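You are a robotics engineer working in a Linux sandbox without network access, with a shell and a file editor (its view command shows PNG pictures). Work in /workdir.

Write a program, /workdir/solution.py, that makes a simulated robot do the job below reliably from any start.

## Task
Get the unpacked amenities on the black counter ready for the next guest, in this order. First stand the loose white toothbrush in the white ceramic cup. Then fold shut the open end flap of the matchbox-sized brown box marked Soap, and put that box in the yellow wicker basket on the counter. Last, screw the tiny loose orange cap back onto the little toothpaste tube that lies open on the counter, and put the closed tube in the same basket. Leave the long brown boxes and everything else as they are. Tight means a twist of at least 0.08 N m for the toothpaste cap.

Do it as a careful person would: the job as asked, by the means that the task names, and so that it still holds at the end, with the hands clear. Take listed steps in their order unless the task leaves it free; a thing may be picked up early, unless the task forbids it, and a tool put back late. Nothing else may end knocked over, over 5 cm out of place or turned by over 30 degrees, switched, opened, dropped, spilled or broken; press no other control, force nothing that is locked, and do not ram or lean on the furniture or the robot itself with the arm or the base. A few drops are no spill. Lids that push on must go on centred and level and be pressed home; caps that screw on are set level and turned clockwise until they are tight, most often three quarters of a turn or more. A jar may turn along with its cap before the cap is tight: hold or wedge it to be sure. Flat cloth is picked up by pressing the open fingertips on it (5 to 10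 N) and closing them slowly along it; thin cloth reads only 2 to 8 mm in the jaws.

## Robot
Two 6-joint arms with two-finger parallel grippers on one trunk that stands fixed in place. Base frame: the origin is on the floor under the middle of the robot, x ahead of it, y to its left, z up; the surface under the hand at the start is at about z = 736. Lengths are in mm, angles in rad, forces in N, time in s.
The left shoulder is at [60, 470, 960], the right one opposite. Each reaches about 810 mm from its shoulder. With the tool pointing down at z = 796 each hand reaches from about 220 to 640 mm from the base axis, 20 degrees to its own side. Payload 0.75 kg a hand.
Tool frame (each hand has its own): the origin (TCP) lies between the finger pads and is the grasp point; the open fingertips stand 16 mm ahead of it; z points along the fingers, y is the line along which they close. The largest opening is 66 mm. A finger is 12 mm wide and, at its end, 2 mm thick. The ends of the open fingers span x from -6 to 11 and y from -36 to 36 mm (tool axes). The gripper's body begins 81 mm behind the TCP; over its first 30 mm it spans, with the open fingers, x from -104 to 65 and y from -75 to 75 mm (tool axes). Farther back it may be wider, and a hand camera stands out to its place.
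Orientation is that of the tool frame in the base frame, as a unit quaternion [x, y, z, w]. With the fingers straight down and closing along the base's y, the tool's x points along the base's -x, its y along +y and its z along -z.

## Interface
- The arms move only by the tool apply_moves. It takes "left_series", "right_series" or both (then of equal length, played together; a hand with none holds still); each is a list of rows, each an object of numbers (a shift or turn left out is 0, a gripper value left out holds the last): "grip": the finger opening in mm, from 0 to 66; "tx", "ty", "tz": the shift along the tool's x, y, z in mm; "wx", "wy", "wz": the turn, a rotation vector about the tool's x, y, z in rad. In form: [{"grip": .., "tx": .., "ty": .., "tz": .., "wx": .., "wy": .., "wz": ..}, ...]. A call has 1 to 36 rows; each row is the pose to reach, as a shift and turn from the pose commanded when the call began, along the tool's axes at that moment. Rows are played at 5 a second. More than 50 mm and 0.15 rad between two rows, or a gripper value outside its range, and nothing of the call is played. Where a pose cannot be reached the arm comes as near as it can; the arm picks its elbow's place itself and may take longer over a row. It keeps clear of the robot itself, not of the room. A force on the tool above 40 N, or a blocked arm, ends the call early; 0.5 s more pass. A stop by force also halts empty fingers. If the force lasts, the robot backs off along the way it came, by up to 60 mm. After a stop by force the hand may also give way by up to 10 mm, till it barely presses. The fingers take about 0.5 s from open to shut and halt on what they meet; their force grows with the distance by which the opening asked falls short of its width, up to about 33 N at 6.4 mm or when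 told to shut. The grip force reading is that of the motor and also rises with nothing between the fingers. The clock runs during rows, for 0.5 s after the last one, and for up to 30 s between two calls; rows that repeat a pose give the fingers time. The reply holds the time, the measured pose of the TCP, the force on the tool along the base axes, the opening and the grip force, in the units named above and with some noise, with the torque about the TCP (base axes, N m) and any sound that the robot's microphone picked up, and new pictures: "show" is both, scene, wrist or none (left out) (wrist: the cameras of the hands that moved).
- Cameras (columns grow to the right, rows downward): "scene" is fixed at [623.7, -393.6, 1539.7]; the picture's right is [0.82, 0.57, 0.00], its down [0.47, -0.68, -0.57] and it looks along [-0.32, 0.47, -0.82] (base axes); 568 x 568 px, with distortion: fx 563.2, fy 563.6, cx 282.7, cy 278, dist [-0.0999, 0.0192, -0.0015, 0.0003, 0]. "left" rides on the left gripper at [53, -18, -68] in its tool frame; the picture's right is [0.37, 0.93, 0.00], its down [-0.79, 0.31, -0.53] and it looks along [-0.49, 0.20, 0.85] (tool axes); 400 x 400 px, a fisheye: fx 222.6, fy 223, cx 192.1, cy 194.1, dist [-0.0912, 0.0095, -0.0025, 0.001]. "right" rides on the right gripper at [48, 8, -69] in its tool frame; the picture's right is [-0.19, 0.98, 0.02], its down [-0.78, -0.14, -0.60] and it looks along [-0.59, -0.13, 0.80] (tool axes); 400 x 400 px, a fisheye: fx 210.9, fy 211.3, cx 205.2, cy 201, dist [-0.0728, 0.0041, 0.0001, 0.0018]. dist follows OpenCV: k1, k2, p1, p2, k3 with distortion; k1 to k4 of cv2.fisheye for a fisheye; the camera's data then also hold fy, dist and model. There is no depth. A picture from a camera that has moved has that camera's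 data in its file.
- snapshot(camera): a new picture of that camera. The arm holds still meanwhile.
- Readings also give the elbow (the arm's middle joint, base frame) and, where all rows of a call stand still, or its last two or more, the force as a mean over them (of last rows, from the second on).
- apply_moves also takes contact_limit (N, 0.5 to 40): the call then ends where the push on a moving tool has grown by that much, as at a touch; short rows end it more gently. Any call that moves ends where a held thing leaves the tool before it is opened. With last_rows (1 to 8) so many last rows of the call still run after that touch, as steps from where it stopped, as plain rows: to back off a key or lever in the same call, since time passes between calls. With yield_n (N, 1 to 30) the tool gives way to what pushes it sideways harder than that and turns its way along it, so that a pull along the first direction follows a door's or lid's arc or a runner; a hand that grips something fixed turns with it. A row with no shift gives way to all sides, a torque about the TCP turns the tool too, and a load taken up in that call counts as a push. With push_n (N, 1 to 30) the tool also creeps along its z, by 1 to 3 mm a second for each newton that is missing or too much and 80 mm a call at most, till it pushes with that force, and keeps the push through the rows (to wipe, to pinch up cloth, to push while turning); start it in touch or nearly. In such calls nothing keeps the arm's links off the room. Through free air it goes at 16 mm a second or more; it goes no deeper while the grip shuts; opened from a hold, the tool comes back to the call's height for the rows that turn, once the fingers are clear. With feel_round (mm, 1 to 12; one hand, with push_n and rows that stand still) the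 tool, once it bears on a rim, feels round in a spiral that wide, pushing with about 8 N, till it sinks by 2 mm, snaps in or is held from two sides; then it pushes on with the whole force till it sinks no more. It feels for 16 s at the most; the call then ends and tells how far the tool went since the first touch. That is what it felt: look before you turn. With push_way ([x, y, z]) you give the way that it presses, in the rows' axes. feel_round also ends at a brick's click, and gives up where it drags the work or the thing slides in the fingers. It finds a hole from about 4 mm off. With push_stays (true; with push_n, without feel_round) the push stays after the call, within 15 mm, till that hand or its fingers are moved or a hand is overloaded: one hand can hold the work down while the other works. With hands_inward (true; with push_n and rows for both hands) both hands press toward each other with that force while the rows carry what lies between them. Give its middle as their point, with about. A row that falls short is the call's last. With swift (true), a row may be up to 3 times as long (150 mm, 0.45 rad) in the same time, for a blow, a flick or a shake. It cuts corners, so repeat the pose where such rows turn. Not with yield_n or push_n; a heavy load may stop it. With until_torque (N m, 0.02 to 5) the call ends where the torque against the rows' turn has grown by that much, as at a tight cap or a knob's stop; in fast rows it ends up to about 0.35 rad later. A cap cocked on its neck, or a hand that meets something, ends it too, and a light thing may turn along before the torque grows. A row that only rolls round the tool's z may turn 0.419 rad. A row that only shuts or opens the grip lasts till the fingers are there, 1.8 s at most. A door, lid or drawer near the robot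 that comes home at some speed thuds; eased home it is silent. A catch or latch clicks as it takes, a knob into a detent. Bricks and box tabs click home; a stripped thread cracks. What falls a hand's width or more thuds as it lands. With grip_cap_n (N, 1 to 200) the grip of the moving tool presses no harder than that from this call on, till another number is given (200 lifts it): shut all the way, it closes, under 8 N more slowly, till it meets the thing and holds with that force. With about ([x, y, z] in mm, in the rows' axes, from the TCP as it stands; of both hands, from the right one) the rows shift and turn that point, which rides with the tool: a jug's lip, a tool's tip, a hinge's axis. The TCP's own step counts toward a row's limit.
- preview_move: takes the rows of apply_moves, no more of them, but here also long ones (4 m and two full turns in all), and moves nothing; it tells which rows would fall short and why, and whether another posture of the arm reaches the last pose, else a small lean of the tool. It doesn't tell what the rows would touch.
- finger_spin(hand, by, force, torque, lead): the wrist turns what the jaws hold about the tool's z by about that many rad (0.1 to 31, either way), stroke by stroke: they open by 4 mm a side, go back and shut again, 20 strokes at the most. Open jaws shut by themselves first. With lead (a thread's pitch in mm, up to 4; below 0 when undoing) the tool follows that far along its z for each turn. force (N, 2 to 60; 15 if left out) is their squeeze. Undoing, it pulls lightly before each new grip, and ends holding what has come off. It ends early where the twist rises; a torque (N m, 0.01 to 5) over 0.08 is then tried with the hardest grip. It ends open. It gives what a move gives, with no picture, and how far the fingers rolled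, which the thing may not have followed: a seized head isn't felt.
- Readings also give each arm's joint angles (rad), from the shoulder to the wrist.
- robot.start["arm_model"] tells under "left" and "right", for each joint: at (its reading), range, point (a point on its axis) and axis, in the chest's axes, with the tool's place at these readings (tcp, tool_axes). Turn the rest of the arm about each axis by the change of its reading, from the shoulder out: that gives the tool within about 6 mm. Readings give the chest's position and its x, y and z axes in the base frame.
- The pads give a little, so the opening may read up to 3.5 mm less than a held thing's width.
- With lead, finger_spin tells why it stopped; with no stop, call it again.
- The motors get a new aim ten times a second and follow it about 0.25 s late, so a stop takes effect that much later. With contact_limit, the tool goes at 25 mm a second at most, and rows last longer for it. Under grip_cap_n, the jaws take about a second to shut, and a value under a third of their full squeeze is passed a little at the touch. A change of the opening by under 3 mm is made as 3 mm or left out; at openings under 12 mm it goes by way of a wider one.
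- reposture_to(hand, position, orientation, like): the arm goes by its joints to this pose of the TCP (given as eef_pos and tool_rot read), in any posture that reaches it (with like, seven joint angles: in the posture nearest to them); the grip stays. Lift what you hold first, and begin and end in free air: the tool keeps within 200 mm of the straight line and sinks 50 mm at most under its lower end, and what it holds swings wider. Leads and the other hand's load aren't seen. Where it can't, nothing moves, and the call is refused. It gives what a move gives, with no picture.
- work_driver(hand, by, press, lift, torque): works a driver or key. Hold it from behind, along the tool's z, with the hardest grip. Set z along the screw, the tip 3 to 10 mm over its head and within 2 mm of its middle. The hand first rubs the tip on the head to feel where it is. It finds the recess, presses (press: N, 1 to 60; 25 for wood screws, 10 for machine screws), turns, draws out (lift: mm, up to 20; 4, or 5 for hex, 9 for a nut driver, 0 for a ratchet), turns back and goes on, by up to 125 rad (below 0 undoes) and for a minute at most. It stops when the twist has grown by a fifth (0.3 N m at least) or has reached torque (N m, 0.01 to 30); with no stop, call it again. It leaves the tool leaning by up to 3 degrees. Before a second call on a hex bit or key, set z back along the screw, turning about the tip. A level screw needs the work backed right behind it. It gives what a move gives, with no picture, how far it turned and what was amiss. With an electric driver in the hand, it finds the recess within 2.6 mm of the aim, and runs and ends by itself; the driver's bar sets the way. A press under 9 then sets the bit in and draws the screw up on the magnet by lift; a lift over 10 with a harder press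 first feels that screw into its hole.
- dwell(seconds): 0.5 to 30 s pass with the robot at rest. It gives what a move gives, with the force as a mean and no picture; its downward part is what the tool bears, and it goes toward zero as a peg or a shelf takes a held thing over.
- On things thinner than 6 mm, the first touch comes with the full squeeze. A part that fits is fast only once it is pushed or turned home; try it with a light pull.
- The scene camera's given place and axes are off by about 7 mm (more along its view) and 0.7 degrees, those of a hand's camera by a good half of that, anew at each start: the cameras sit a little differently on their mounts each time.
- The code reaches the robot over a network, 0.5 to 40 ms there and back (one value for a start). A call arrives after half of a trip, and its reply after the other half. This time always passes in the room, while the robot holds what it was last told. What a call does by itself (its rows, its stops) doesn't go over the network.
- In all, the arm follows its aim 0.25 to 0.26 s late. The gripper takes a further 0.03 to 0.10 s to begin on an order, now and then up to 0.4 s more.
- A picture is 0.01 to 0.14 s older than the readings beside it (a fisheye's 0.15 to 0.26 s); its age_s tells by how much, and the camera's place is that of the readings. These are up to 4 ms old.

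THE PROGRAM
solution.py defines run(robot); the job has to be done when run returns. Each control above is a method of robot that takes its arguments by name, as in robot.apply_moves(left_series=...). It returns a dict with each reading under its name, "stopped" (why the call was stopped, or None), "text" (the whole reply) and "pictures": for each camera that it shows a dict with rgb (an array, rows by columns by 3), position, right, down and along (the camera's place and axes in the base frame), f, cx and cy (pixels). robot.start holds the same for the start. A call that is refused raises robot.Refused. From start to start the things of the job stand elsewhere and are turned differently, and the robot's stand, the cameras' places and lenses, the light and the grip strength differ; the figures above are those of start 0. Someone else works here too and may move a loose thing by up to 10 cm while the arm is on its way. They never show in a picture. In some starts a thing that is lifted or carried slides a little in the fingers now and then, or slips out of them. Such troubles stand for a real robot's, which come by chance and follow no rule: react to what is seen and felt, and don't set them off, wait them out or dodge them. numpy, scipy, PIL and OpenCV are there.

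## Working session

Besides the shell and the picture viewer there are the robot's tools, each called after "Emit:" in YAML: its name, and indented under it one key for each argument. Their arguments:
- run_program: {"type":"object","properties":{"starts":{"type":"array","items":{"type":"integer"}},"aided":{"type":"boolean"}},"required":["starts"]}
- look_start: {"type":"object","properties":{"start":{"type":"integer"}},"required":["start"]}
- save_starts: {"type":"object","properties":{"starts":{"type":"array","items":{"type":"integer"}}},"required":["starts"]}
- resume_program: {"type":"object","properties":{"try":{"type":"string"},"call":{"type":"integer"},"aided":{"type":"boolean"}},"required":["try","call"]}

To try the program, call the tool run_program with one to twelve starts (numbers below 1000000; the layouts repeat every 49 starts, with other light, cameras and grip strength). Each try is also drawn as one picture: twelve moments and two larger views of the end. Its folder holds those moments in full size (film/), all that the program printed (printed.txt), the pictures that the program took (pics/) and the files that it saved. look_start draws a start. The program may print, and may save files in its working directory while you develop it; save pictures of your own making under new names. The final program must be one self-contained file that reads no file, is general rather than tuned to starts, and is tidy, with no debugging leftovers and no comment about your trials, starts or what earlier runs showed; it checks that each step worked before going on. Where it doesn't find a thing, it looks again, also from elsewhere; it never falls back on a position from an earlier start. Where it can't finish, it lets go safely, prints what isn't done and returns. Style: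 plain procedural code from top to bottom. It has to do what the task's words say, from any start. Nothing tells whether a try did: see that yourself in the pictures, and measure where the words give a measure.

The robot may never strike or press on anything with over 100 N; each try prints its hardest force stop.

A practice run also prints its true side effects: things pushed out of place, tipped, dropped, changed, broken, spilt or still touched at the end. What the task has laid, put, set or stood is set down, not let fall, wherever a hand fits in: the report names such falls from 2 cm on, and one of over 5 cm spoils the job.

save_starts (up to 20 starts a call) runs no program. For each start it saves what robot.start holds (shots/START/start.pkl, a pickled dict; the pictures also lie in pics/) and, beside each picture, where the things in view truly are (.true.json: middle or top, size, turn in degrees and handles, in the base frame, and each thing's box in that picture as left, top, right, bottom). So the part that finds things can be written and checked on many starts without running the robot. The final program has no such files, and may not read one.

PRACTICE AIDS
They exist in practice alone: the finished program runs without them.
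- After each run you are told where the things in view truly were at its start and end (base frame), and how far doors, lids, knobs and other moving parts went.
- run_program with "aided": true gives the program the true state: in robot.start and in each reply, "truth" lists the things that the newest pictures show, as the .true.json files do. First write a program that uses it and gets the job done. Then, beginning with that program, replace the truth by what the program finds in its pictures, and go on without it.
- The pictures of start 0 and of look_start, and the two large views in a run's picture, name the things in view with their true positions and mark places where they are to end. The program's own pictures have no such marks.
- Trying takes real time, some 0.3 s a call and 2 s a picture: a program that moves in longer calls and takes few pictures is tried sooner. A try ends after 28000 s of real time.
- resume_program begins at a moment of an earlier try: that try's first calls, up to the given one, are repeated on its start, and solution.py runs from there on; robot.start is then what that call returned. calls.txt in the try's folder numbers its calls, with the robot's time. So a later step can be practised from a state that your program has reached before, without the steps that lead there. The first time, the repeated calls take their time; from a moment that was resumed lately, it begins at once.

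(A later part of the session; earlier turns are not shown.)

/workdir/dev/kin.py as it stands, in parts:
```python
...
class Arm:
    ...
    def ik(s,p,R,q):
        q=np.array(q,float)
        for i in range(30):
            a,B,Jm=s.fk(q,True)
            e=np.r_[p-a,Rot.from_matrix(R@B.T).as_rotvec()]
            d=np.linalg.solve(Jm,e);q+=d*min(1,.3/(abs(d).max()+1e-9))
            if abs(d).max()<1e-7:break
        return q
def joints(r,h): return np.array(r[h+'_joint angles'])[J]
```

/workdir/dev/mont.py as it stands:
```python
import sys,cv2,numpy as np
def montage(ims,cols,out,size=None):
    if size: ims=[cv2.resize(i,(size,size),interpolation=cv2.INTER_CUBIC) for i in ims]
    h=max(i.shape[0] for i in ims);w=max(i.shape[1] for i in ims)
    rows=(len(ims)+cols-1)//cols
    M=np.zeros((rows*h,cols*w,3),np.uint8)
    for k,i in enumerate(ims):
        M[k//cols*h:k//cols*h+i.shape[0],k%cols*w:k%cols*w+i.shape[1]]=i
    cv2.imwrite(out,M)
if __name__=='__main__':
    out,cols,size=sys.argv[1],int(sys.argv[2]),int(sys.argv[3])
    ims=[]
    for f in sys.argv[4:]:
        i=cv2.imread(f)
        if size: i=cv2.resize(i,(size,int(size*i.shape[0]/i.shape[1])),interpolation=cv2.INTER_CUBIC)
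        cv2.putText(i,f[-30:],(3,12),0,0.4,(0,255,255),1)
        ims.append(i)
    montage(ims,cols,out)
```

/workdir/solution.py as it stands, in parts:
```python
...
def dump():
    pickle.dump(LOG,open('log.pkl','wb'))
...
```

```bash
cd /workdir && cat > dev/an6.py <<'E'
import pickle,sys;sys.path.insert(0,'dev')
from kin import *
np.set_printoptions(suppress=True,linewidth=200,precision=1)
for run in sys.argv[1:]:
  L=pickle.load(open(run+'/log.pkl','rb'))
  for h in('left','right'):
    A=Arm(L[0][1],h);Q=[];C=[]
    for tag,r,c in L:
        q=A.ik(np.array(r[h+'_eef_pos']),Rot.from_quat(r[h+'_tool_rot']).as_matrix(),joints(r,h));Q.append(q);C.append(A.ik(*c[h],q))
    Q=np.array(Q);C=np.array(C);mv=np.diff(Q,axis=0);dq=(C-Q)[1:]*1000
    print(run,h,' | '.join('%5.1f±%.1f %5.1f±%.1f'%(dq[mv[:,j]>.003,j].mean(),dq[mv[:,j]>.003,j].std(),dq[mv[:,j]<-.003,j].mean(),dq[mv[:,j]<-.003,j].std()) for j in range(6)))
    if '003' in run and h=='left':
        for i in list(range(14,44))+list(range(94,114)):print(i,(C[i]-C[13])*1000,(Q[i]-Q[i-1])*1000,dq[i-1])
E
python3 dev/an6.py runs/004_start? runs/003_start0 2>/dev/null
```

```text
runs/004_start0 left   2.9±1.8  -1.2±2.0 |   5.9±6.7 -23.6±9.9 |   8.8±4.1  -5.5±8.2 |   0.7±4.4  -5.7±2.6 |   0.5±6.1  -5.4±4.3 |   4.5±3.1  -0.9±4.0
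runs/004_start0 right   3.3±2.2  -1.3±5.0 |  12.1±5.8 -21.2±10.4 |   4.0±5.5 -11.2±9.7 |  -2.9±4.9  -6.3±5.2 |   6.2±4.8  -2.5±6.4 |   5.5±5.4  -2.3±4.1
runs/004_start1 left   4.1±1.9   0.1±3.3 |   9.1±5.1 -25.1±4.6 |   8.1±4.4  -6.6±6.8 |  -7.4±4.0 -11.6±2.8 |   1.2±5.0  -4.4±4.7 |   8.8±4.9   1.7±5.0
runs/004_start1 right   1.9±1.6  -0.7±2.8 |   8.5±9.9 -23.7±5.5 |   5.7±3.9 -10.0±5.3 |  -0.4±4.6  -5.4±5.1 |   3.8±4.4  -4.4±3.6 |   4.5±3.2  -2.3±4.3
runs/004_start2 left   3.2±1.8  -0.7±2.6 |   7.2±10.9 -26.1±5.0 |   7.3±1.9  -7.5±5.5 |   0.1±5.3  -5.4±4.7 |  -1.6±3.6  -4.3±3.6 |   5.1±5.2  -1.0±4.7
runs/004_start2 right   2.8±1.7  -0.3±4.0 |  11.7±3.3 -24.3±3.6 |   4.4±4.4  -9.3±5.9 |  -4.5±4.8  -7.7±5.8 |   6.3±4.7  -3.9±4.9 |   4.2±4.9   0.3±4.5
runs/003_start0 left   2.3±0.6  -2.6±1.3 |   9.1±2.3 -31.0±3.8 |  10.8±2.8  -8.4±3.3 |  -6.6±0.0   nan±nan |   2.8±3.8  -6.1±3.6 |   2.8±0.6  -1.5±1.2
14 [-0.  -2.8 -2.3 -0.   5.1  0. ] [-0.1  0.2 -0.4 -0.   0.2 -0.1] [ -1.4  -0.6   4.3  -1.7 -13.6   1.2]
15 [-0.  -5.5 -4.7 -0.  10.3  0. ] [0. 0. 0. 0. 0. 0.] [-1.4 -3.4  1.9 -1.7 -8.4  1.2]
16 [-0.  -8.2 -7.2 -0.  15.4  0. ] [-0.  -0.4 -2.8  0.   6.1 -0. ] [-1.4 -5.6  2.3 -1.7 -9.4  1.2]
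17 [ -0.  -10.9  -9.7  -0.   20.6   0. ] [-0.2  0.2 -5.3 -0.   5.2 -0.2] [-1.3 -8.5  5.1 -1.7 -9.4  1.4]
18 [ -0.  -13.6 -12.2  -0.   25.8   0. ] [-0.1 -0.7  1.2 -0.  -0.5 -0.1] [ -1.1 -10.4   1.4  -1.7  -3.7   1.5]
19 [ -0.  -16.2 -14.8  -0.   31.    0. ] [-0.   0.9 -1.6 -0.   0.7 -0. ] [ -1.1 -14.    0.4  -1.7   0.9   1.5]
20 [ -0.  -18.8 -17.5  -0.   36.2   0. ] [-0.   0.5 -0.8  0.   3.2 -0. ] [ -1.1 -17.   -1.4  -1.8   2.9   1.6]
21 [ -0.  -21.3 -20.2  -0.   41.5   0. ] [-1.1 -0.3  1.   1.6  3.6 -1.7] [  0.  -19.3  -5.1  -3.3   4.6   3.3]
22 [ -0.  -23.8 -22.9  -0.   46.7   0. ] [ 1.1  1.3 -2.6 -1.4  8.3  1.7] [ -1.1 -23.1  -5.3  -1.9   1.6   1.6]
23 [ -0.  -26.3 -25.7  -0.   52.    0. ] [ 0.6 -1.6  2.2 -1.5  0.9  1.1] [ -1.7 -24.  -10.3  -0.5   6.    0.5]
24 [ -0.  -23.8 -22.9  -0.   46.7   0. ] [ 0.1  0.3 -1.6  0.   1.3  0.1] [ -1.8 -21.7  -5.9  -0.5  -0.6   0.3]
25 [ -0.  -21.3 -20.2  -0.   41.5   0. ] [-0.2  0.7 -1.2 -0.  -2.3 -0.1] [ -1.7 -19.9  -1.9  -0.4  -3.6   0.5]
26 [ -0.  -18.8 -17.5  -0.   36.2   0. ] [-0.6 -1.2  2.7  1.4 -8.6 -1.1] [ -1.1 -16.2  -1.9  -1.8  -0.3   1.6]
27 [ -0.  -16.2 -14.8  -0.   31.    0. ] [-0.7 -0.4  0.3 -0.1 -5.5 -0.7] [ -0.4 -13.2   0.5  -1.7   0.    2.2]
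28 [ -0.  -13.6 -12.2  -0.   25.8   0. ] [ 1.   0.2 -0.5 -1.6 -4.   1.6] [ -1.4 -10.8   3.5  -0.1  -1.2   0.6]
29 [ -0.  -10.9  -9.7  -0.   20.6   0. ] [-0.4  1.1 -2.   1.5 -0.6 -1. ] [-1.  -9.3  8.1 -1.6 -5.8  1.7]
30 [-0.  -8.2 -7.2 -0.  15.4  0. ] [-0.6 -0.6  0.7 -0.  -2.9 -0.6] [-0.4 -6.   9.9 -1.6 -8.1  2.2]
31 [-0.  -5.5 -4.7 -0.  10.3  0. ] [ 0.4 -0.1  0.5 -0.1 -6.1  0.5] [-0.8 -3.2 11.8 -1.5 -7.2  1.8]
32 [-0.  -2.8 -2.3 -0.   5.1  0. ] [  0.5  -1.9   6.2  -0.1 -10.    0.5] [-1.3  1.4  8.  -1.4 -2.3  1.3]
33 [-0.  0. -0.  0. -0. -0.] [-0.1  1.3  1.7  0.  -3.  -0.1] [-1.1  2.9  8.6 -1.4 -4.4  1.4]
34 [ 0.   2.8  2.3  0.  -5.1 -0. ] [ 0.3  0.7  3.  -1.6 -5.2  0.9] [-1.4  5.   7.8  0.1 -4.3  0.5]
35 [  0.    5.6   4.6   0.  -10.2  -0. ] [-0.4 -0.   1.8  1.5 -3.3 -1. ] [-1.   7.8  8.3 -1.4 -6.2  1.5]
36 [  0.    8.5   6.8   0.  -15.3  -0. ] [ 0.1  0.8  1.2 -0.  -4.8  0.2] [-1.2  9.9  9.2 -1.3 -6.4  1.4]
37 [  0.   11.4   8.9   0.  -20.3  -0. ] [-0.4  2.2  1.3  0.  -3.4 -0.4] [-0.7 10.7 10.1 -1.4 -8.1  1.8]
38 [  0.   14.3  11.    0.  -25.3  -0. ] [-0.   3.9 -0.3  0.  -3.5 -0. ] [-0.7  9.7 12.6 -1.4 -9.6  1.8]
39 [  0.   17.3  13.1   0.  -30.3  -0. ] [-0.3  1.9  6.1  1.6 -6.6 -0.9] [-0.4 10.8  8.5 -2.9 -7.9  2.8]
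40 [  0.   20.2  15.1   0.  -35.3  -0. ] [ 0.7  4.   0.2 -1.6 -5.6  1.4] [-1.1  9.8 10.3 -1.4 -7.4  1.4]
41 [  0.   23.3  17.1   0.  -40.3  -0. ] [-1.   3.1  0.7  1.6 -5.2 -1.7] [-0.1  9.7 11.6 -2.9 -7.1  3.1]
42 [  0.   26.3  19.    0.  -45.3  -0. ] [-0.1 -0.3  6.   0.  -5.7 -0.1] [ 0.  13.   7.6 -2.9 -6.4  3.3]
43 [  0.   29.4  20.8   0.  -50.2  -0. ] [ 0.9  5.   1.2 -1.6 -4.9  1.5] [-0.9 11.   8.2 -1.4 -6.5  1.7]
94 [-2.9 -4.6  8.1 -0.  -3.5 -2.9] [-2.6 -0.2 -0.   0.   0.2 -2.6] [-2.9  5.4  2.4 -1.4 -0.7 -2.3]
95 [-5.7 -9.1 16.2 -0.  -7.  -5.7] [-3.8 -0.5  0.9  0.  -0.4 -3.8] [-2.   1.4  9.5 -1.5 -3.8 -1.4]
96 [ -8.6 -13.6  24.1  -0.  -10.5  -8.6] [-1.3  1.   5.1  0.1 -0.4 -1.3] [-3.6 -4.1 12.4 -1.5 -6.8 -3. ]
97 [-11.6 -18.1  32.   -0.  -13.9 -11.6] [-3.8  0.   9.4  0.  -3.8 -3.8] [-2.8 -8.6 10.9 -1.6 -6.5 -2.1]
98 [-14.5 -22.6  39.9  -0.  -17.3 -14.5] [-3.4  1.   6.   1.5 -2.7 -4. ] [ -2.3 -14.1  12.7  -3.1  -7.2  -1.1]
99 [-17.4 -27.   47.6  -0.  -20.7 -17.5] [-1.6 -1.5 11.8 -1.6 -6.1 -1. ] [ -3.7 -17.    8.7  -1.6  -4.4  -3. ]
100 [-20.4 -31.4  55.4  -0.  -24.  -20.4] [-3.5  0.9  8.4 -0.1 -3.6 -3.5] [ -3.1 -22.4   8.1  -1.5  -4.1  -2.5]
101 [-23.4 -35.7  63.   -0.  -27.3 -23.4] [-1.8  0.4  3.5 -0.1 -1.  -1.7] [ -4.3 -27.1  12.2  -1.4  -6.4  -3.7]
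102 [-26.4 -40.   70.6  -0.  -30.5 -26.4] [-3.3  0.2  7.5  1.4 -3.5 -3.9] [ -4.1 -31.6  12.3  -2.9  -6.2  -2.8]
103 [-29.4 -44.3  78.1  -0.  -33.7 -29.4] [-2.8 -4.4 10.2 -0.1 -2.9 -2.8] [ -4.3 -31.4   9.6  -2.8  -6.5  -3.1]
104 [-26.4 -40.   70.6  -0.  -30.5 -26.4] [-0.4  0.2 -0.4 -0.   0.2 -0.4] [ -0.8 -27.4   2.5  -2.8  -3.4   0.4]
105 [-23.4 -35.7  63.   -0.  -27.3 -23.4] [0. 0. 0. 0. 0. 0.] [  2.2 -23.   -5.1  -2.8  -0.2   3.4]
106 [-20.4 -31.4  55.4  -0.  -24.  -20.4] [ 2.4 -0.7 -5.6  0.1  0.6  2.3] [  2.8 -18.   -7.1  -2.9   2.5   4.1]
107 [-17.4 -27.   47.6  -0.  -20.7 -17.5] [ 3.8 -0.9 -4.8  0.1  0.   3.8] [  1.9 -12.8 -10.   -3.    5.8   3.2]
108 [-14.5 -22.6  39.9  -0.  -17.3 -14.5] [  1.9   0.3 -10.1  -1.5   5.6   2.6] [ 2.9 -8.6 -7.7 -1.5  3.5  3.6]
109 [-11.6 -18.1  32.   -0.  -13.9 -11.6] [ 2.8 -0.8 -3.3  0.   1.3  2.8] [  3.1  -3.3 -12.2  -1.6   5.6   3.7]
110 [ -8.6 -13.6  24.1  -0.  -10.5  -8.6] [  2.6   1.5 -12.3   0.    7.9   2.6] [ 3.4 -0.4 -7.8 -1.6  1.1  4. ]
111 [-5.7 -9.1 16.2 -0.  -7.  -5.7] [ 2.9 -0.7 -9.8 -0.   2.   2.9] [ 3.3  4.8 -6.  -1.5  2.6  4. ]
112 [-2.9 -4.6  8.1 -0.  -3.5 -2.9] [ 1.9  0.8 -6.9 -0.   3.3  1.9] [ 4.3  8.5 -7.1 -1.5  2.8  4.9]
113 [-0.  0. -0.  0. -0. -0.] [ 5.4  5.  -8.4 -1.6  2.   6. ] [ 1.8  8.2 -6.8  0.1  4.3  1.8]
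runs/003_start0 right   2.3±0.8  -3.1±0.9 |  11.2±2.1 -25.5±1.4 |   7.9±1.4  -7.7±2.5 |  -7.5±0.0  -4.2±0.0 |   3.6±1.6  -2.0±1.5 |   1.5±1.1  -3.5±1.4
```

```bash
cd /workdir && mkdir -p parts
cat > parts/10_geometry.py <<'E'
import itertools

import cv2
import numpy as np
from scipy.optimize import least_squares
from scipy.spatial.transform import Rotation

HANDS = ("left", "right")
OTHER = {"left": "right", "right": "left"}
SIDE = {"left": 1.0, "right": -1.0}
JOINTS = [0, 1, 3, 4, 5, 6]
EX, EY, EZ = np.eye(3)
TIP = 16.0

W = {}


class Trouble(Exception):
    """A step did not work out."""


# ---------------------------------------------------------------- geometry

def unit(v):
    v = np.asarray(v, float)
    return v / (np.linalg.norm(v, axis=-1, keepdims=True) + 1e-12)


def length(v):
    return float(np.linalg.norm(v))


def turn(vector):
    return cv2.Rodrigues(np.array(vector, float))[0]


def turn_of(matrix):
    return Rotation.from_matrix(matrix).as_rotvec()


def heading(angle):
    return np.array([np.cos(angle), np.sin(angle), 0.0])


def frame(position=(0, 0, 0), axes=np.eye(3)):
    pose = np.eye(4)
    pose[:3, :3], pose[:3, 3] = axes, position
    return pose


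def inverse(pose):
    return frame(-pose[:3, :3].T @ pose[:3, 3], pose[:3, :3].T)


def placed(pose, points):
    return np.asarray(points, float) @ pose[:3, :3].T + pose[:3, 3]


def shifted(pose, shift):
    return frame(pose[:3, 3] + shift, pose[:3, :3])


def nudged(pose, change):
    """The pose shifted by change[:3] and turned in place by change[3:] degrees."""
    return frame(pose[:3, 3] + change[:3], turn(np.radians(change[3:6])) @ pose[:3, :3])


def pointing_down(yaw, pitch=0.0, lean=0.0):
    """Tool axes with -x along the heading yaw and the fingers swung toward it by pitch."""
    return turn(EZ * yaw) @ turn(EX * lean) @ turn(-EY * pitch) @ np.diag([-1.0, 1.0, -1.0])


# -------------------------------------------------------------- kinematics

def chain(arm, angles):
    pose = np.eye(4)
    for axis, point, angle in zip(arm["axes"], arm["points"], angles):
        spin = turn(axis * angle)
        pose = pose @ frame(point - spin @ point, spin)
    return pose


def read_arm(start, hand):
    """The arm's joint axes and tool pose with all joints at zero."""
    model = start["arm_model"][hand]
    chest = EZ * start["chest position"][2]
    given = {"axes": unit(np.array(model["axis"])[JOINTS]), "points": np.array(model["point"])[JOINTS] + chest}
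    back = -np.array(model["at"])[JOINTS]
    links = [chain(given, back[:k]) for k in range(7)]
    tool = frame(model["tcp"] + chest, turn(turn_of(np.array(model["tool_axes"]).T)))
    return {"axes": np.array([links[k][:3, :3] @ given["axes"][k] for k in range(6)]),
            "points": np.array([placed(links[k], given["points"][k]) for k in range(6)]),
            "tool": links[6] @ tool, "range": np.array(model["range"])[JOINTS]}


def forward(hand, angles):
    return chain(W["arm"][hand], angles) @ W["arm"][hand]["tool"]


def angle_about(axis, a, b):
    return np.arctan2(axis @ np.cross(a, b), a @ b - (axis @ a) * (axis @ b))


def backward(hand, pose):
    """Joint angles for a pose as the motors read it (elbow up, wrist bent down), or None."""
    arm = W["arm"][hand]
    axes, (_, shoulder, elbow, _, wrist, _) = arm["axes"], arm["points"]
    aim = pose
    for _ in range(2):
        whole = aim @ inverse(arm["tool"])
        reach = placed(whole, wrist) - shoulder
        upper, fore = elbow - shoulder, wrist - elbow
        bend = (reach @ reach - upper @ upper - fore @ fore) / (2 * length(upper) * length(fore))
        if abs(bend) >= 1:
            return None
        q = np.zeros(6)
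        q[0] = angle_about(axes[0], np.cross(axes[1], EZ), reach)
        q[2] = np.arccos(bend) - angle_about(axes[2], upper, fore)
        q[1] = angle_about(axes[1], upper + turn(axes[2] * q[2]) @ fore, turn(-axes[0] * q[0]) @ reach)
        basis = np.column_stack([axes[3], axes[4], np.cross(axes[3], axes[4])])
        rest = basis.T @ chain(arm, q[:3])[:3, :3].T @ whole[:3, :3] @ basis
        q[3] = np.arctan2(rest[1, 0], -rest[2, 0])
        q[4] = np.arccos(np.clip(rest[0, 0], -1, 1))
        q[5] = np.arctan2(rest[0, 1], rest[0, 2]) * np.sign(axes[3] @ axes[5])
        aim = pose @ inverse(forward(hand, q)) @ aim
    return q


def true_pose(hand, angles, errors=None):
    """Where the tool really is at these joint readings, by the calibrated errors."""
    errors = W["errors"][hand] if errors is None else errors
    return stand(hand, errors) @ forward(hand, angles + np.radians(errors[:6]))


def stand(hand, errors):
    shoulder = frame(W["arm"][hand]["points"][1])
    return nudged(shoulder, errors[12:18]) @ inverse(shoulder)


def angles_for(hand, pose):
    """The joint readings at which the tool really has this pose, or None."""
    errors = W["errors"][hand]
    q = backward(hand, inverse(stand(hand, errors)) @ pose)
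    return None if q is None else q - np.radians(errors[:6])


def read_pose(reply, hand):
    return frame(reply[hand + "_eef_pos"], Rotation.from_quat(reply[hand + "_tool_rot"]).as_matrix())


def read_angles(reply, hand):
    coarse = np.array(reply[hand + "_joint angles"])[JOINTS]
    fine = backward(hand, read_pose(reply, hand))
    return fine if fine is not None and np.abs(fine - coarse).max() < 0.05 else coarse


E
cat > parts/20_camera.py <<'E'
# ----------------------------------------------------------------- cameras

def blur(image, sigma):
    return cv2.GaussianBlur(image, (0, 0), sigma)


def lens(picture, points):
    """Pixels of points that are given in the camera's axes."""
    k = picture["dist"]
    x, y, z = points[..., 0], points[..., 1], points[..., 2]
    if picture["model"] == "fisheye":
        across = np.hypot(x, y) + 1e-9
        angle = np.arctan2(across, z)
        a2 = np.minimum(angle * angle, 2.0)
        scale = angle * (1 + a2 * (k[0] + a2 * (k[1] + a2 * (k[2] + a2 * k[3])))) / across
        u, v = x * scale, y * scale
    else:
        x, y = x / np.maximum(z, 1e-3), y / np.maximum(z, 1e-3)
        r2 = np.minimum(x * x + y * y, 1.0)
        scale = 1 + r2 * (k[0] + r2 * (k[1] + r2 * k[4]))
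        u = x * scale + 2 * k[2] * x * y + k[3] * (r2 + 2 * x * x)
        v = y * scale + k[2] * (r2 + 2 * y * y) + 2 * k[3] * x * y
    return np.stack([u * picture["f"] + picture["cx"], v * picture["fy"] + picture["cy"]], -1)


def pixels(view, points):
    return lens(view["picture"], placed(inverse(view["pose"]), points))


def sample(image, at):
    at = np.asarray(at, np.float32)
    return cv2.remap(image, at[..., 0], at[..., 1], cv2.INTER_LINEAR)


def on_level(pose, rays, height):
    """Where rays in a camera's axes meet a level plane."""
    ways = rays @ pose[:3, :3].T
    return pose[:3, 3] + ways * ((height - pose[2, 3]) / ways[..., 2:])


def finger_hulls(opening):
    sections = (((-8, 14), (-5, 8), 20), ((-22, 24), (-5, 40), -38), ((-22, 28), (-5, 40), -70))
    return [np.array([(x, side * (opening / 2 + y), z) for xs, ys, z in sections for x in xs for y in ys])
            for side in (-1, 1)]


def blank_out(mask, at):
    cv2.fillConvexPoly(mask, cv2.convexHull(at.astype(np.int32)), 0)


def camera_pose(view, errors=None):
    errors = W["errors"][view["camera"]] if errors is None else errors
    if view["camera"] == "scene":
        return nudged(view["given"], errors)
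    return true_pose(view["camera"], view["angles"], errors) @ nudged(view["mount"], errors[6:12])


def make_view(reply, camera):
    """A picture with its camera's pose and a mask of the pixels that the hand does not hide."""
    picture = reply["pictures"][camera]
    axes = np.array([picture["right"], picture["down"], picture["along"]]).T
    view = {"camera": camera, "picture": picture, "given": frame(picture["position"], turn(turn_of(axes)))}
    free = np.zeros(picture["rgb"].shape[:2], np.uint8)
    if camera == "scene":
        free[:] = 1
    else:
        view["angles"] = read_angles(reply, camera)
        view["mount"] = inverse(read_pose(reply, camera)) @ view["given"]
        radius = lens(picture, np.array([0.82, 0.0, 0.57]))[0] - picture["cx"]
        cv2.circle(free, (int(picture["cx"]), int(picture["cy"])), int(radius), 1, -1)
        for hull in finger_hulls(reply[camera + "_opening"]):
            blank_out(free, lens(picture, placed(inverse(view["mount"]), hull)))
    view["free"] = np.pad(free[2:-2, 2:-2], 2)
    view["pose"] = camera_pose(view)
    return view


E
cat > parts/30_calib.py <<'E'
# ------------------------------- calibration on the counter's marble pattern

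CELL = 1.5
GRID = np.stack(np.meshgrid(np.arange(180, 740, CELL), np.arange(-460, 460, CELL), indexing="ij"), -1)
ARM_SPREAD = np.array([1.5, 0.5, 0.5, 3, 3, 3, 4, 4, 5, 0.4, 0.4, 0.4, 1.5, 1.5, 1.5, 0.2, 0.2, 0.01])
SCENE_SPREAD = np.array([8, 8, 8, 0.6, 0.6, 0.6])


def pattern(view):
    """The bare counter's pattern as seen from straight above, and how well each cell is seen."""
    ground = np.dstack([GRID, np.full(GRID.shape[:2], W["counter"])])
    at = pixels(view, ground)
    colour = sample(view["picture"]["rgb"].astype(np.float32), at)
    away = np.linalg.norm(ground - view["pose"][:3, 3], axis=2)
    above = view["pose"][2, 3] - W["counter"]
    coarse = away * away / above / view["picture"]["f"]
    bare = (sample(view["free"], at) > 0) & (coarse < 5) & (above > 0.3 * away)
    if bare.sum() < 100:
        return np.zeros(bare.shape, np.float32), np.zeros(bare.shape, np.float32)
    grey, soft = colour.mean(2), blur(colour, 1.0)
    tint = np.log((soft[..., 0] + 10) / (soft[..., 2] + 10))
    things = (grey > 2.6 * np.median(grey[bare]) + 10) | (np.abs(tint - np.median(tint[bare])) > 0.16)
    bare = (bare & (cv2.dilate(things.astype(np.uint8), np.ones((7, 7))) == 0)).astype(np.float32)

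    def mean(values, sigma):
        return blur(values * bare, sigma) / (blur(bare, sigma) + 1e-3)

    shade = np.log(grey + 8)
    spots = mean(shade, 1.1) - mean(shade, 5)
    return spots * bare / (np.sqrt(mean(spots * spots, 6)) + 0.004), (bare / (1 + coarse ** 2)).astype(np.float32)


def mosaic(views):
    patterns = [pattern(view) for view in views]
    weight = sum(seen for _, seen in patterns)
    return sum(spots * seen for spots, seen in patterns) / (weight + 1e-6), weight


def match_patches(view, chart, reach):
    """Finds patches of the chart in the view: their cell numbers and their rays in the camera's axes."""
    half = 16
    spots, seen = pattern(view)
    spots = np.pad(spots, reach)
    full = [cv2.blur((weight > 0.01).astype(np.float32), (2 * half + 1,) * 2) > 0.7 for weight in (seen, chart[1])]
    cells, places = [], []
    for i, j in itertools.product(*(range(half, n - half, half) for n in seen.shape)):
        if not (full[0][i, j] and full[1][i, j]):
            continue
        score = cv2.matchTemplate(spots[i - half:i + half + 1 + 2 * reach, j - half:j + half + 1 + 2 * reach],
                                  chart[0][i - half:i + half + 1, j - half:j + half + 1], cv2.TM_CCORR_NORMED)
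        _, best, _, (b, a) = cv2.minMaxLoc(score)
        if best > 0.35 and 0 < min(a, b) and max(a, b) < 2 * reach:
            before, after = score[[a - 1, a], [b, b - 1]], score[[a + 1, a], [b, b + 1]]
            shift = np.array([a, b]) - reach + (after - before) / (2 * (2 * best - after - before) + 1e-9)
            cells.append(i * GRID.shape[1] + j)
            places.append([*(GRID[i, j] + shift * CELL), W["counter"]])
    return np.array(cells, int), placed(inverse(view["pose"]), np.reshape(places, (-1, 3)))


def register(view, chart, reaches):
    """Moves the view's pose until its pattern lies on the chart, and keeps the matches that agree."""
    first, change = view["pose"], np.zeros(6)
    view["cells"] = np.zeros(0, int)
    for reach in reaches:
        cells, rays = match_patches(view, chart, reach)
        goals = GRID.reshape(-1, 2)[cells]

        def misses(x):
            return on_level(nudged(first, x), rays, W["counter"])[:, :2] - goals

        agree = np.ones(len(cells), bool)
        if reach > 10 and len(cells) >= 10:
            agree = cv2.estimateAffine2D(misses(change) + goals, goals, ransacReprojThreshold=4, maxIters=5000)[1].ravel() > 0
        if agree.sum() < 10:
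            view["pose"] = first
            return False
        change = least_squares(lambda x: np.append(misses(x)[agree], x / [20, 20, 20, 5, 5, 5]), change,
                               loss="soft_l1", f_scale=0.7, max_nfev=15).x
        view["pose"] = nudged(first, change)
    agree = np.linalg.norm(misses(change), axis=1) < 1.8
    if agree.sum() < max(12, 0.5 * len(agree)):
        view["pose"] = first
        return False
    view["cells"], view["rays"] = cells[agree], rays[agree]
    return True


def adjust(views):
    """Fits joint offsets, camera mounts and the counter's height so that all views agree."""
    views = [view for view in views if len(view["cells"])]
    _, spot, count = np.unique(np.concatenate([view["cells"] for view in views]), return_inverse=True, return_counts=True)
    spread = np.concatenate([ARM_SPREAD, ARM_SPREAD, SCENE_SPREAD])

    def split(x):
        return dict(zip(("left", "right", "scene"), np.split(x[1:], [len(ARM_SPREAD), 2 * len(ARM_SPREAD)])))

    def misses(x):
        errors = split(x)
        hits = np.concatenate([on_level(camera_pose(view, errors[view["camera"]]), view["rays"], x[0]) for view in views])
        apart = [hits[:, k] - (np.bincount(spot, hits[:, k]) / count)[spot] for k in (0, 1)]
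        return np.concatenate([apart[0] / 3, apart[1] / 3, x[1:] / spread])

    guess = np.concatenate([[W["counter"]], W["errors"]["left"], W["errors"]["right"], W["errors"]["scene"]])
    fit = least_squares(misses, guess, x_scale=np.append(5, spread), max_nfev=12)
    W["counter"], W["errors"] = float(fit.x[0]), split(fit.x)
    return 3 * float(np.std(fit.fun[:-len(spread)]))


def calibrate(views):
    """Calibrates from the scene picture (the first view) and pictures of both hands."""
    known = views[:1]
    for reaches in ((36, 8, 4), (14, 4), (4,)):
        chart = mosaic(known)
        known = [view for view in views if register(view, chart, reaches)]
        scatter = adjust(known)
        for view in views:
            view["pose"] = camera_pose(view)
    W["views"], W["chart"] = known, mosaic(known)
    return scatter


E
cat > dev/lib.py <<'E'
import glob,pickle,sys,time,json,os
for f in sorted(glob.glob('/workdir/parts/*.py')): exec(compile(open(f).read(),f,'exec'))
sys.path.insert(0,'/workdir/dev')
from mont import montage
np.set_printoptions(suppress=True,linewidth=200,precision=2)
def offline(start):
    W.clear();W['arm']={h:read_arm(start,h) for h in HANDS};W['errors']={'left':np.zeros(len(ARM_SPREAD)),'right':np.zeros(len(ARM_SPREAD)),'scene':np.zeros(6)};W['counter']=736.;W['reply']=start
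def truth(r,name):
    for t in r['truth']:
        if t['name']==name and 'centre' in t: return t
E
cat > /tmp/t.py <<'E'
exec(open('/workdir/dev/lib.py').read())
for s in sys.argv[1:]:
    L=pickle.load(open(f'runs/004_start{s}/log.pkl','rb'));st=L[0][1];offline(st)
    e=[(np.abs(read_angles(r,h)-np.array(r[h+'_joint angles'])[JOINTS]).max(),np.abs(forward(h,read_angles(r,h))-read_pose(r,h)).max()) for t,r,c in L for h in HANDS];print('ik',np.max(e,0)*1000)
    V=[make_view(st,'scene')]+[make_view(r,list(r['pictures'])[0]) for t,r,c in L if t=='cal']
    print('mount',np.std([v['mount'][:3,3] for v in V[1:37]],0),V[1]['mount'][:3,3],make_view(st,'right')['mount'][:3,3])
    t=time.time();print(calibrate(V),len(W['views']),time.time()-t,W['counter'],truth(st,'soap box')['foot_top_z'][0])
    for k,v in W['errors'].items():print(k,v)
    for h in HANDS:
        E=[]
        for v in V:
            if v['camera']!=h:continue
            p=v['pose'];T=true_pose(h,v['angles'])
            if register(v,W['chart'],(4,)):
                D=v['pose']@inverse(p);E.append(np.r_[(D@T-T)[:3,3],np.degrees(turn_of(D[:3,:3])),(T-forward(h,v['angles']))[:3,3]])
        print(h,np.std(E,0),np.mean(E,0)[6:])
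    c=np.array(truth(st,'toothpaste cap')['centre']);G=np.stack(np.meshgrid(np.arange(-30,30,.5),np.arange(-30,30,.5),[0],indexing='ij'),-1)[:,:,0]
    o=np.median([sample(v['picture']['rgb'],pixels(v,G+c)) for v in V[:37]],0);m=o[...,0]-o[...,2]>50
    print('cap - truth',G[m].mean(0))
E
export OMP_NUM_THREADS=1; python3 /tmp/t.py 0 > /tmp/o0 & python3 /tmp/t.py 1 2 >/tmp/o1; wait; cat /tmp/o0 /tmp/o1
```

```text
ik [4.97 0.01]
mount [0.17 0.15 0.17] [ 47.49   8.04 -69.91] [ 47.36   8.16 -70.23]
0.47427131985072357 73 37.62659525871277 736.1533316162836 736.0
left [ 2.51 -0.   -0.76 -4.57 -2.91  1.22  2.29  0.22 -1.74  0.35 -0.31  0.   -0.88 -0.81 -0.12  0.38  0.54 -0.  ]
right [-1.26  0.5  -0.3   0.32  2.29 -1.8   3.61  1.75 -7.79 -0.04 -0.49 -0.04  0.93  0.86  0.44  0.1  -0.17 -0.  ]
scene [-1.35 -1.39 -8.91 -0.02 -0.27 -1.63]
left [0.32 0.34 0.29 0.08 0.07 0.05 3.57 3.29 3.2 ] [  3.38 -15.18  -0.85]
right [0.33 0.26 0.26 0.06 0.07 0.03 2.09 1.52 1.54] [  3.18 -10.46  -0.59]
cap - truth [ 1.68 -2.94  0.  ]
ik [4.88 0.01]
mount [0.17 0.17 0.13] [ 55.71  15.9  -73.26] [ 55.95  15.53 -73.15]
0.5081472282698218 73 39.523194551467896 733.1801907244153 733.0
left [-0.36  0.36 -0.14  2.31 -2.48 -4.2   1.46 -1.86 -6.69 -0.07 -0.71  0.12 -0.68  1.6   0.13 -0.03 -0.24  0.  ]
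right [-1.22  0.16 -0.07  2.22 -0.05 -1.23  7.51  4.58 -1.7  -0.41 -0.54 -0.05  0.31 -1.68 -0.16  0.31  0.01 -0.  ]
scene [10.53  2.19  0.8   0.27  0.41 -0.81]
left [0.47 0.35 0.32 0.08 0.09 0.05 2.39 1.8  2.62] [ 3.95 -6.68  0.79]
right [0.34 0.28 0.24 0.05 0.07 0.03 1.47 1.24 1.56] [ 3.   -3.54  0.68]
cap - truth [ 4.2  -2.24  0.  ]
ik [5.83 0.03]
mount [0.17 0.17 0.15] [ 51.3   10.77 -68.5 ] [ 51.71  10.68 -68.62]
0.48456081656111094 73 36.870882511138916 729.7840079791563 729.0
left [ 0.19  0.3  -0.07 -0.22 -0.4   1.1  -2.83  1.79  1.32 -0.31 -0.08 -0.01  0.09  0.88 -0.12 -0.15 -0.26 -0.  ]
right [-0.96  0.08 -0.39  2.52  0.64  1.14  2.64  0.96 -3.92  0.07 -0.24  0.02 -0.1  -1.14  0.49  0.26  0.17 -0.  ]
scene [  0.38   7.55 -10.51   0.27   1.31  -0.02]
left [0.34 0.39 0.27 0.07 0.07 0.05 0.28 0.31 0.27] [ 0.69 -0.88  0.2 ]
right [0.43 0.3  0.23 0.06 0.1  0.03 1.25 1.31 1.57] [-0.33 -1.54  2.05]
cap - truth [1.15 0.53 0.  ]
```

```bash
cd /workdir && cat > /tmp/t.py <<'E'
exec(open('/workdir/dev/lib.py').read())
np.set_printoptions(precision=0)
for s in '1':
  L=pickle.load(open(f'runs/004_start{s}/log.pkl','rb'));st=L[0][1];offline(st)
  for h in HANDS:
   for hyp in 'AB':
    C=frame(*L[0][2][h]);D=[];M=[]
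    for (_,r0,c0),(_,r1,c1) in zip(L,L[1:]):
        row=inverse(frame(*c0[h]))@frame(*c1[h]);Rm=read_pose(r0,h)[:3,:3] if hyp=='B' else C[:3,:3]
        C=frame(C[:3,3]+Rm@row[:3,3],Rm@row[:3,:3]@Rm.T@C[:3,:3]);C[:3,:3]=turn(turn_of(C[:3,:3]))
        m=read_angles(r1,h)-read_angles(r0,h)
        if abs(m).max()>.05:D.append(1000*(backward(h,C)-read_angles(r1,h)));M.append(m)
    dq=np.array(D);mv=np.array(M)
    print(h,hyp,' | '.join('%5.1f±%.1f %5.1f±%.1f'%(dq[mv[:,j]>.03,j].mean(),dq[mv[:,j]>.03,j].std(),dq[mv[:,j]<-.03,j].mean(),dq[mv[:,j]<-.03,j].std()) for j in range(6)))
    if hyp=='A':
        for j in (0,3,4,5):print(dq[:,j]-np.sign(mv[:,j])*[2.5,0,0,2,3.5,2.5][j])
E
python3 /tmp/t.py
```

```text
left A   4.3±2.0  -0.1±3.5 |   9.6±5.4 -25.8±3.7 |   8.4±4.3  -6.0±7.0 |  -7.0±3.8 -11.6±2.8 |   1.0±5.2  -4.4±4.7 |   8.8±4.9   1.1±4.5
[11.  3.  4.  4. -2. -0.  1.  1.  2. -0.  2. -2. -1.  0.  2. -3.  3.  8. -0.  1.  4.  1.  0.  1.  0. -0.  5.  3.  1.  2.  2.  5.  4.  4.  6.  5.  2.]
[-15. -10.  -8.  -7.  -6. -12.  -6.  -6. -12.  -7.  -4.  -2.  -6.  -9.  -7.  -8.  -5. -18. -12.  -9.  -7. -10. -11. -14.  -7.  -5. -13.  -8.  -6.  -7.  -9.  -8.  -8. -15. -11. -14. -12.]
[  2.  -2.  -3.   2.  -2.  -6.  -4.  -3. -14.  -6.  -6.   3.  -1.   8.  -8.  -2.  -1.  -6.  -3.   1.  -2.   4.   5.   0.  -1.  -9.   1.   4.  -7.  -5.   8.   1. -11.   6.  -1.   1.  -0.]
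[12.  4. 10. 11.  2.  3.  6.  7.  4.  1.  2.  0.  1. -3.  1. -6.  3. 15.  5.  7. 11.  2.  7.  6.  6.  2.  3.  5.  5.  1.  6. 12.  1. 19. 14.  9.  7.]
left B  30.7±24.4   8.8±30.0 |  37.6±43.4 -37.3±39.2 |  60.8±72.1 -45.2±97.0 | -75.5±142.3 -87.4±91.2 |  -3.9±114.3 -42.7±95.4 |  74.5±89.3 -18.0±91.5
right A   1.9±1.6  -0.7±3.0 |  10.9±3.5 -23.6±5.7 |   5.5±4.0 -10.1±5.4 |   0.2±4.8  -5.8±5.0 |   3.8±4.4  -4.4±3.6 |   4.5±3.2  -2.3±4.3
[-4. -0. -2.  2.  1.  2. -0.  3. -1.  1. -4. -2. -2.  3. -0. -0.  2. -1.  1.  0.  2.  2.  2.  2. -1.  2. -1. -2. -1.  1.  3. -2.  2. -2.  3.  1. 11.]
[  5.  -7.   2.  -6.  -7.  -1.  -1.  -6.   0.   1.  -4.   1.   5.  -5.  -2.   0.   2.  -2.  -6.  -8.  -7. -12.  -1.  -7.  -1.  -6.  -3.   9.  -2.   2. -11.   1.  -5.  -2.  -3.   4. -12.]
[  2.  -1.   1.   3.   8.   2.   2.   5.   3.  -2.   2.  -3.  -6.  -6.  -1.  -0.  -6.  -3.  -3.  -1.   6.  -3.   2.   0. -10.   3.  -1.   3.   3.  -8.  -5.  -5.   2.  -3.   3.   7.   3.]
[-3. -5.  2. -3.  2.  5. -2.  6.  1.  3. -8.  2. -8.  5.  1. -6.  2.  3.  4.  2.  5.  5. -0.  0. -5.  4.  0. -3. -2.  1.  5. -1.  0. -2.  6.  5.  9.]
right B  -3.0±12.2 -25.9±21.0 |  16.9±33.8 -19.0±27.5 |  -3.0±38.8 -18.5±59.9 |  48.5±45.3  33.0±47.1 |  31.8±56.6   5.4±54.0 | -13.1±32.0 -27.1±42.2
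```

```bash
cd /workdir && cat > parts/40_motion.py <<'E'
# ------------------------------------------------------------------ motion

STICTION = np.array([2.5, 16.0, 7.0, 2.0, 3.5, 2.5]) / 1000
ROW_KEYS = ("tx", "ty", "tz", "wx", "wy", "wz")


def angles(hand):
    return read_angles(W["reply"], hand)


def tool(hand):
    return true_pose(hand, angles(hand))


def opening(hand):
    return W["reply"][hand + "_opening"]


def row_to(start, pose, grip):
    step = inverse(start) @ pose
    row = dict(zip(ROW_KEYS, map(float, [*step[:3, 3], *turn_of(step[:3, :3])])))
    if grip is not None:
        row["grip"] = float(grip)
    return row


def play(paths, grips=None, show="none", **options):
    """Sends the motors through lists of poses, one per hand, and returns the reason of a stop."""
    count = max(map(len, paths.values()))
    paths = {hand: list(path) + [path[-1]] * (count - len(path)) for hand, path in paths.items()}
    for first in range(0, count, 20):
        rows = {hand + "_series": [row_to(W["aim"][hand], pose, (grips or {}).get(hand)) for pose in path[first:first + 20]]
                for hand, path in paths.items()}
        reply = W["reply"] = W["robot"].apply_moves(show=show if first + 20 >= count else "none", **rows, **options)
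        W["heard"] += str(reply.get("sound", ""))
        for hand, path in paths.items():
            W["aim"][hand] = read_pose(reply, hand) if reply["stopped"] else path[first:first + 20][-1]
        if reply["stopped"]:
            return reply["stopped"]
    return None


def follow(routes, grips=None, rest=2, free=True, **options):
    """Leads the joints through lists of angles, ahead of them by as much as their friction holds back."""
    paths, before = {}, {hand: angles(hand) for hand in routes}
    ways = {}
    for hand, route in routes.items():
        way, last, paths[hand] = np.zeros(6), before[hand], []
        for q in route:
            way = np.clip(way + (q - last) / 0.0015, -1, 1)
            paths[hand].append(forward(hand, q + W["sag"][hand] + STICTION * way))
            last = q
        paths[hand] += paths[hand][-1:] * rest
        ways[hand] = way
    stop = play(paths, grips, **options)
    if free and not stop:
        for hand, route in routes.items():
            ahead = route[-1] + W["sag"][hand] + STICTION * ways[hand] - angles(hand)
            slid = (np.abs(angles(hand) - before[hand]) > 0.003) & (np.abs(ways[hand]) == 1)
            W["sag"][hand] = np.where(slid, ahead - STICTION * ways[hand],
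                                      np.clip(W["sag"][hand], ahead - STICTION, ahead + STICTION)).clip(-0.03, 0.03)
    return stop


def small_steps(poses, step):
    return all(length(a[:3, 3] - b[:3, 3]) <= step and length(turn_of(a[:3, :3].T @ b[:3, :3])) <= 0.1
               for a, b in zip(poses, poses[1:]))


def swing_route(hand, goal, step=28):
    """Angles on the way to a pose, joint by joint."""
    start, end = angles(hand), angles_for(hand, goal)
    if end is None:
        raise Trouble("a pose is out of the %s arm's reach" % hand)
    for count in itertools.count(1):
        route = np.linspace(start, end, count + 1)
        if small_steps([forward(hand, q) for q in route], step):
            return list(route[1:])


def line_route(hand, corners, step=12):
    """Angles on straight lines through poses."""
    route, start = [], tool(hand)
    for goal in corners:
        shift, spin = goal[:3, 3] - start[:3, 3], turn_of(goal[:3, :3] @ start[:3, :3].T)
        count = int(max(length(shift) / step, length(spin) / 0.09)) + 1
        route += [angles_for(hand, frame(start[:3, 3] + shift * k / count, turn(spin * k / count) @ start[:3, :3]))
                  for k in range(1, count + 1)]
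        start = goal
    if any(q is None for q in route) or np.abs(np.diff([angles(hand)] + route, axis=0)).max() > 0.6:
        raise Trouble("a path is out of the %s arm's reach" % hand)
    return route


def check(stop):
    if stop:
        raise Trouble(stop)


def swing(goals, grips=None, **options):
    check(follow({hand: swing_route(hand, goal) for hand, goal in goals.items()}, grips, **options))


def slide(hand, *corners, step=12, grip=None, **options):
    check(follow({hand: line_route(hand, corners, step)}, {hand: grip}, **options))


def settle(hand, goal, within=0.8):
    """Corrects the pose in free air until the readings show that it is reached."""
    for _ in range(5):
        now = tool(hand)
        if length(now[:3, 3] - goal[:3, 3]) < within and length(turn_of(now[:3, :3].T @ goal[:3, :3])) < 0.012 * within:
            return
        check(follow({hand: [angles_for(hand, goal)]}, rest=1))


def set_grip(hand, width, force=200):
    check(play({hand: [W["aim"][hand]] * 3}, {hand: width}, grip_cap_n=force))


def look(camera):
    W["reply"] = W["robot"].snapshot(camera=camera)
    return make_view(W["reply"], camera)


TOUR = ((380, 140, 130, -80, 0, 0), (470, 250, 190, -25, 0, 10), (330, 150, 230, 0, 0, -15), (480, 150, 260, 10, 35, 0),
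        (430, 150, 140, 35, 0, 0), (350, 280, 120, 70, 0, 20), (380, 150, 110, 130, 0, 0), (400, 180, 180, 175, -20, 0))


def tour_pose(hand, x, y, height, yaw, pitch, lean):
    side = SIDE[hand]
    return frame((x, side * y, W["counter"] + height), pointing_down(*np.radians([-side * yaw, pitch, -side * lean])))


def tour(stops):
    """Takes both hands through mirrored poses and returns their pictures."""
    views = []
    for stop in stops:
        swing({hand: tour_pose(hand, *stop) for hand in HANDS}, {hand: 66 for hand in HANDS}, rest=4, show="wrist")
        views += [make_view(W["reply"], hand) for hand in HANDS]
    return views


def begin(robot):
    start = robot.start
    W.clear()
    W.update(robot=robot, reply=start, counter=736.0, heard="",
             arm={hand: read_arm(start, hand) for hand in HANDS},
             aim={hand: read_pose(start, hand) for hand in HANDS},
             sag={hand: np.array([0, -0.007, 0, 0, 0, 0]) for hand in HANDS},
             errors={"left": 0 * ARM_SPREAD, "right": 0 * ARM_SPREAD, "scene": 0 * SCENE_SPREAD})


E
cat > dev/hook.py <<'E'
# ---- development only
import pickle, time, traceback
np.set_printoptions(suppress=True, linewidth=200, precision=2)
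LOG = []
class Spy:
    def __init__(s, robot):
        s.r = robot; s.start = robot.start; s.Refused = robot.Refused; s.n = 0
        LOG.append(('start', {}, robot.start))
    def __getattr__(s, name):
        def call(**kw):
            r = getattr(s.r, name)(**kw); s.n += 1
            LOG.append((name, kw, r))
            extra = {k: v for k, v in r.items() if not k.startswith(('left_', 'right_', 'chest')) and k not in ('text', 'time_s', 'truth', 'pictures', 'stops so far') and 'joints allow' not in k and v}
            if extra: print('  [%d]' % s.n, extra)
            return r
        return call
def say(*a):
    print('[%d t=%.0f]' % (W['robot'].n, W['reply'].get('time_s', -1)), *a)
def state(h):
    r = W['reply']
    return '%s p=%s F=%s T=%s op=%s/%s' % (h, tool(h)[:3, 3] - EZ * W['counter'], r[h + '_wrist_force'], r[h + '_wrist_torque'], r[h + '_opening'], r[h + '_grasp_force'])
def truth(name, r=None):
    for t in (r or W['reply']).get('truth', []):
        if t['name'] == name and 'centre' in t and ('flap' not in name or t['centre'][0] < 640 or t['now'] > 1): return t
def keep(name):
    pickle.dump({k: v for k, v in W.items() if k != 'robot'}, open('W_%s.pkl' % name, 'wb'))
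    say('KEEP', name)
def restore(robot, path):
    W.clear(); W.update(pickle.load(open(path, 'rb'))); W['robot'] = robot; W['reply'] = robot.start
_run = run
def run(robot):
    try:
        _run(Spy(robot))
    except Exception:
        print(traceback.format_exc())
    finally:
        pickle.dump(LOG, open('log.pkl', 'wb'))
        keep('end')
        print('\n' * 2600)
E
cat > build.sh <<'E'
#!/bin/bash
# usage: build.sh experiment.py  -> dev build of solution.py
cd /workdir; cat parts/[1-8]*.py "$@" dev/hook.py > solution.py; python3 -m py_compile solution.py
E
chmod +x build.sh; mkdir -p exp; cat > exp/e1.py <<'E'
def run(robot):
    begin(robot)
    views = [make_view(robot.start, c) for c in ('scene', 'left', 'right')] + tour(TOUR)
    t = time.process_time()
    say('cal', calibrate(views), len(W['views']), W['counter'], time.process_time() - t, W['errors'])
    keep('cal')
    z = W['counter']
    swing({'left': frame((330, 200, z + 150), pointing_down(-1)), 'right': frame((330, -200, z + 150), pointing_down(1))})
    rng = np.random.default_rng(0)
    for k in range(4):
        for h in HANDS:
            g = frame((330 + rng.uniform(0, 60), SIDE[h] * rng.uniform(130, 200), z + 150), pointing_down(rng.uniform(-1, 1)))
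            swing({h: g}); e0 = tool(h)[:3, 3] - g[:3, 3]; n = robot.n
            settle(h, g); e1 = tool(h)[:3, 3] - g[:3, 3]; n = robot.n - n
            g = shifted(g, -EZ * 30); slide(h, g, step=6)
            say(h, e0, n, e1, 'down', tool(h)[:3, 3] - g[:3, 3], W['sag'][h] * 1000)
    print(robot.snapshot(camera='scene')['text'])
E
./build.sh exp/e1.py; python3 - <<'E'
exec(open('/workdir/dev/lib.py').read())
offline(pickle.load(open('shots/0/start.pkl','rb')))
for s in TOUR: print([angles_for(h,tour_pose(h,*s)) for h in HANDS])
E
```

```text
[array([0.8 , 0.48, 1.55, 0.  , 1.11, 2.2 ]), array([0.8 , 0.48, 1.55, 0.  , 1.11, 2.2 ])]
[array([0.44, 0.34, 1.58, 0.13, 1.1 , 0.83]), array([0.44, 0.34, 1.58, 0.13, 1.1 , 0.83])]
[array([ 0.94,  0.37,  1.39, -0.15,  1.59,  0.96]), array([ 0.94,  0.37,  1.39, -0.15,  1.59,  0.96])]
[array([ 0.77,  0.27,  1.54, -0.44,  0.85,  0.81]), array([ 0.77,  0.27,  1.54, -0.44,  0.85,  0.81])]
[array([0.71, 0.56, 1.38, 0.  , 1.21, 0.1 ]), array([0.71, 0.56, 1.38, 0.  , 1.21, 0.1 ])]
[array([ 0.44,  0.33,  1.89,  0.26,  1.19, -0.92]), array([ 0.44,  0.33,  1.89,  0.26,  1.19, -0.92])]
[array([ 0.79,  0.49,  1.61, -0.  ,  1.04, -1.48]), array([ 0.79,  0.49,  1.61, -0.  ,  1.04, -1.48])]
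[array([ 0.83,  0.25,  1.77, -0.35,  0.93, -2.04]), array([ 0.83,  0.25,  1.77, -0.35,  0.93, -2.04])]
```

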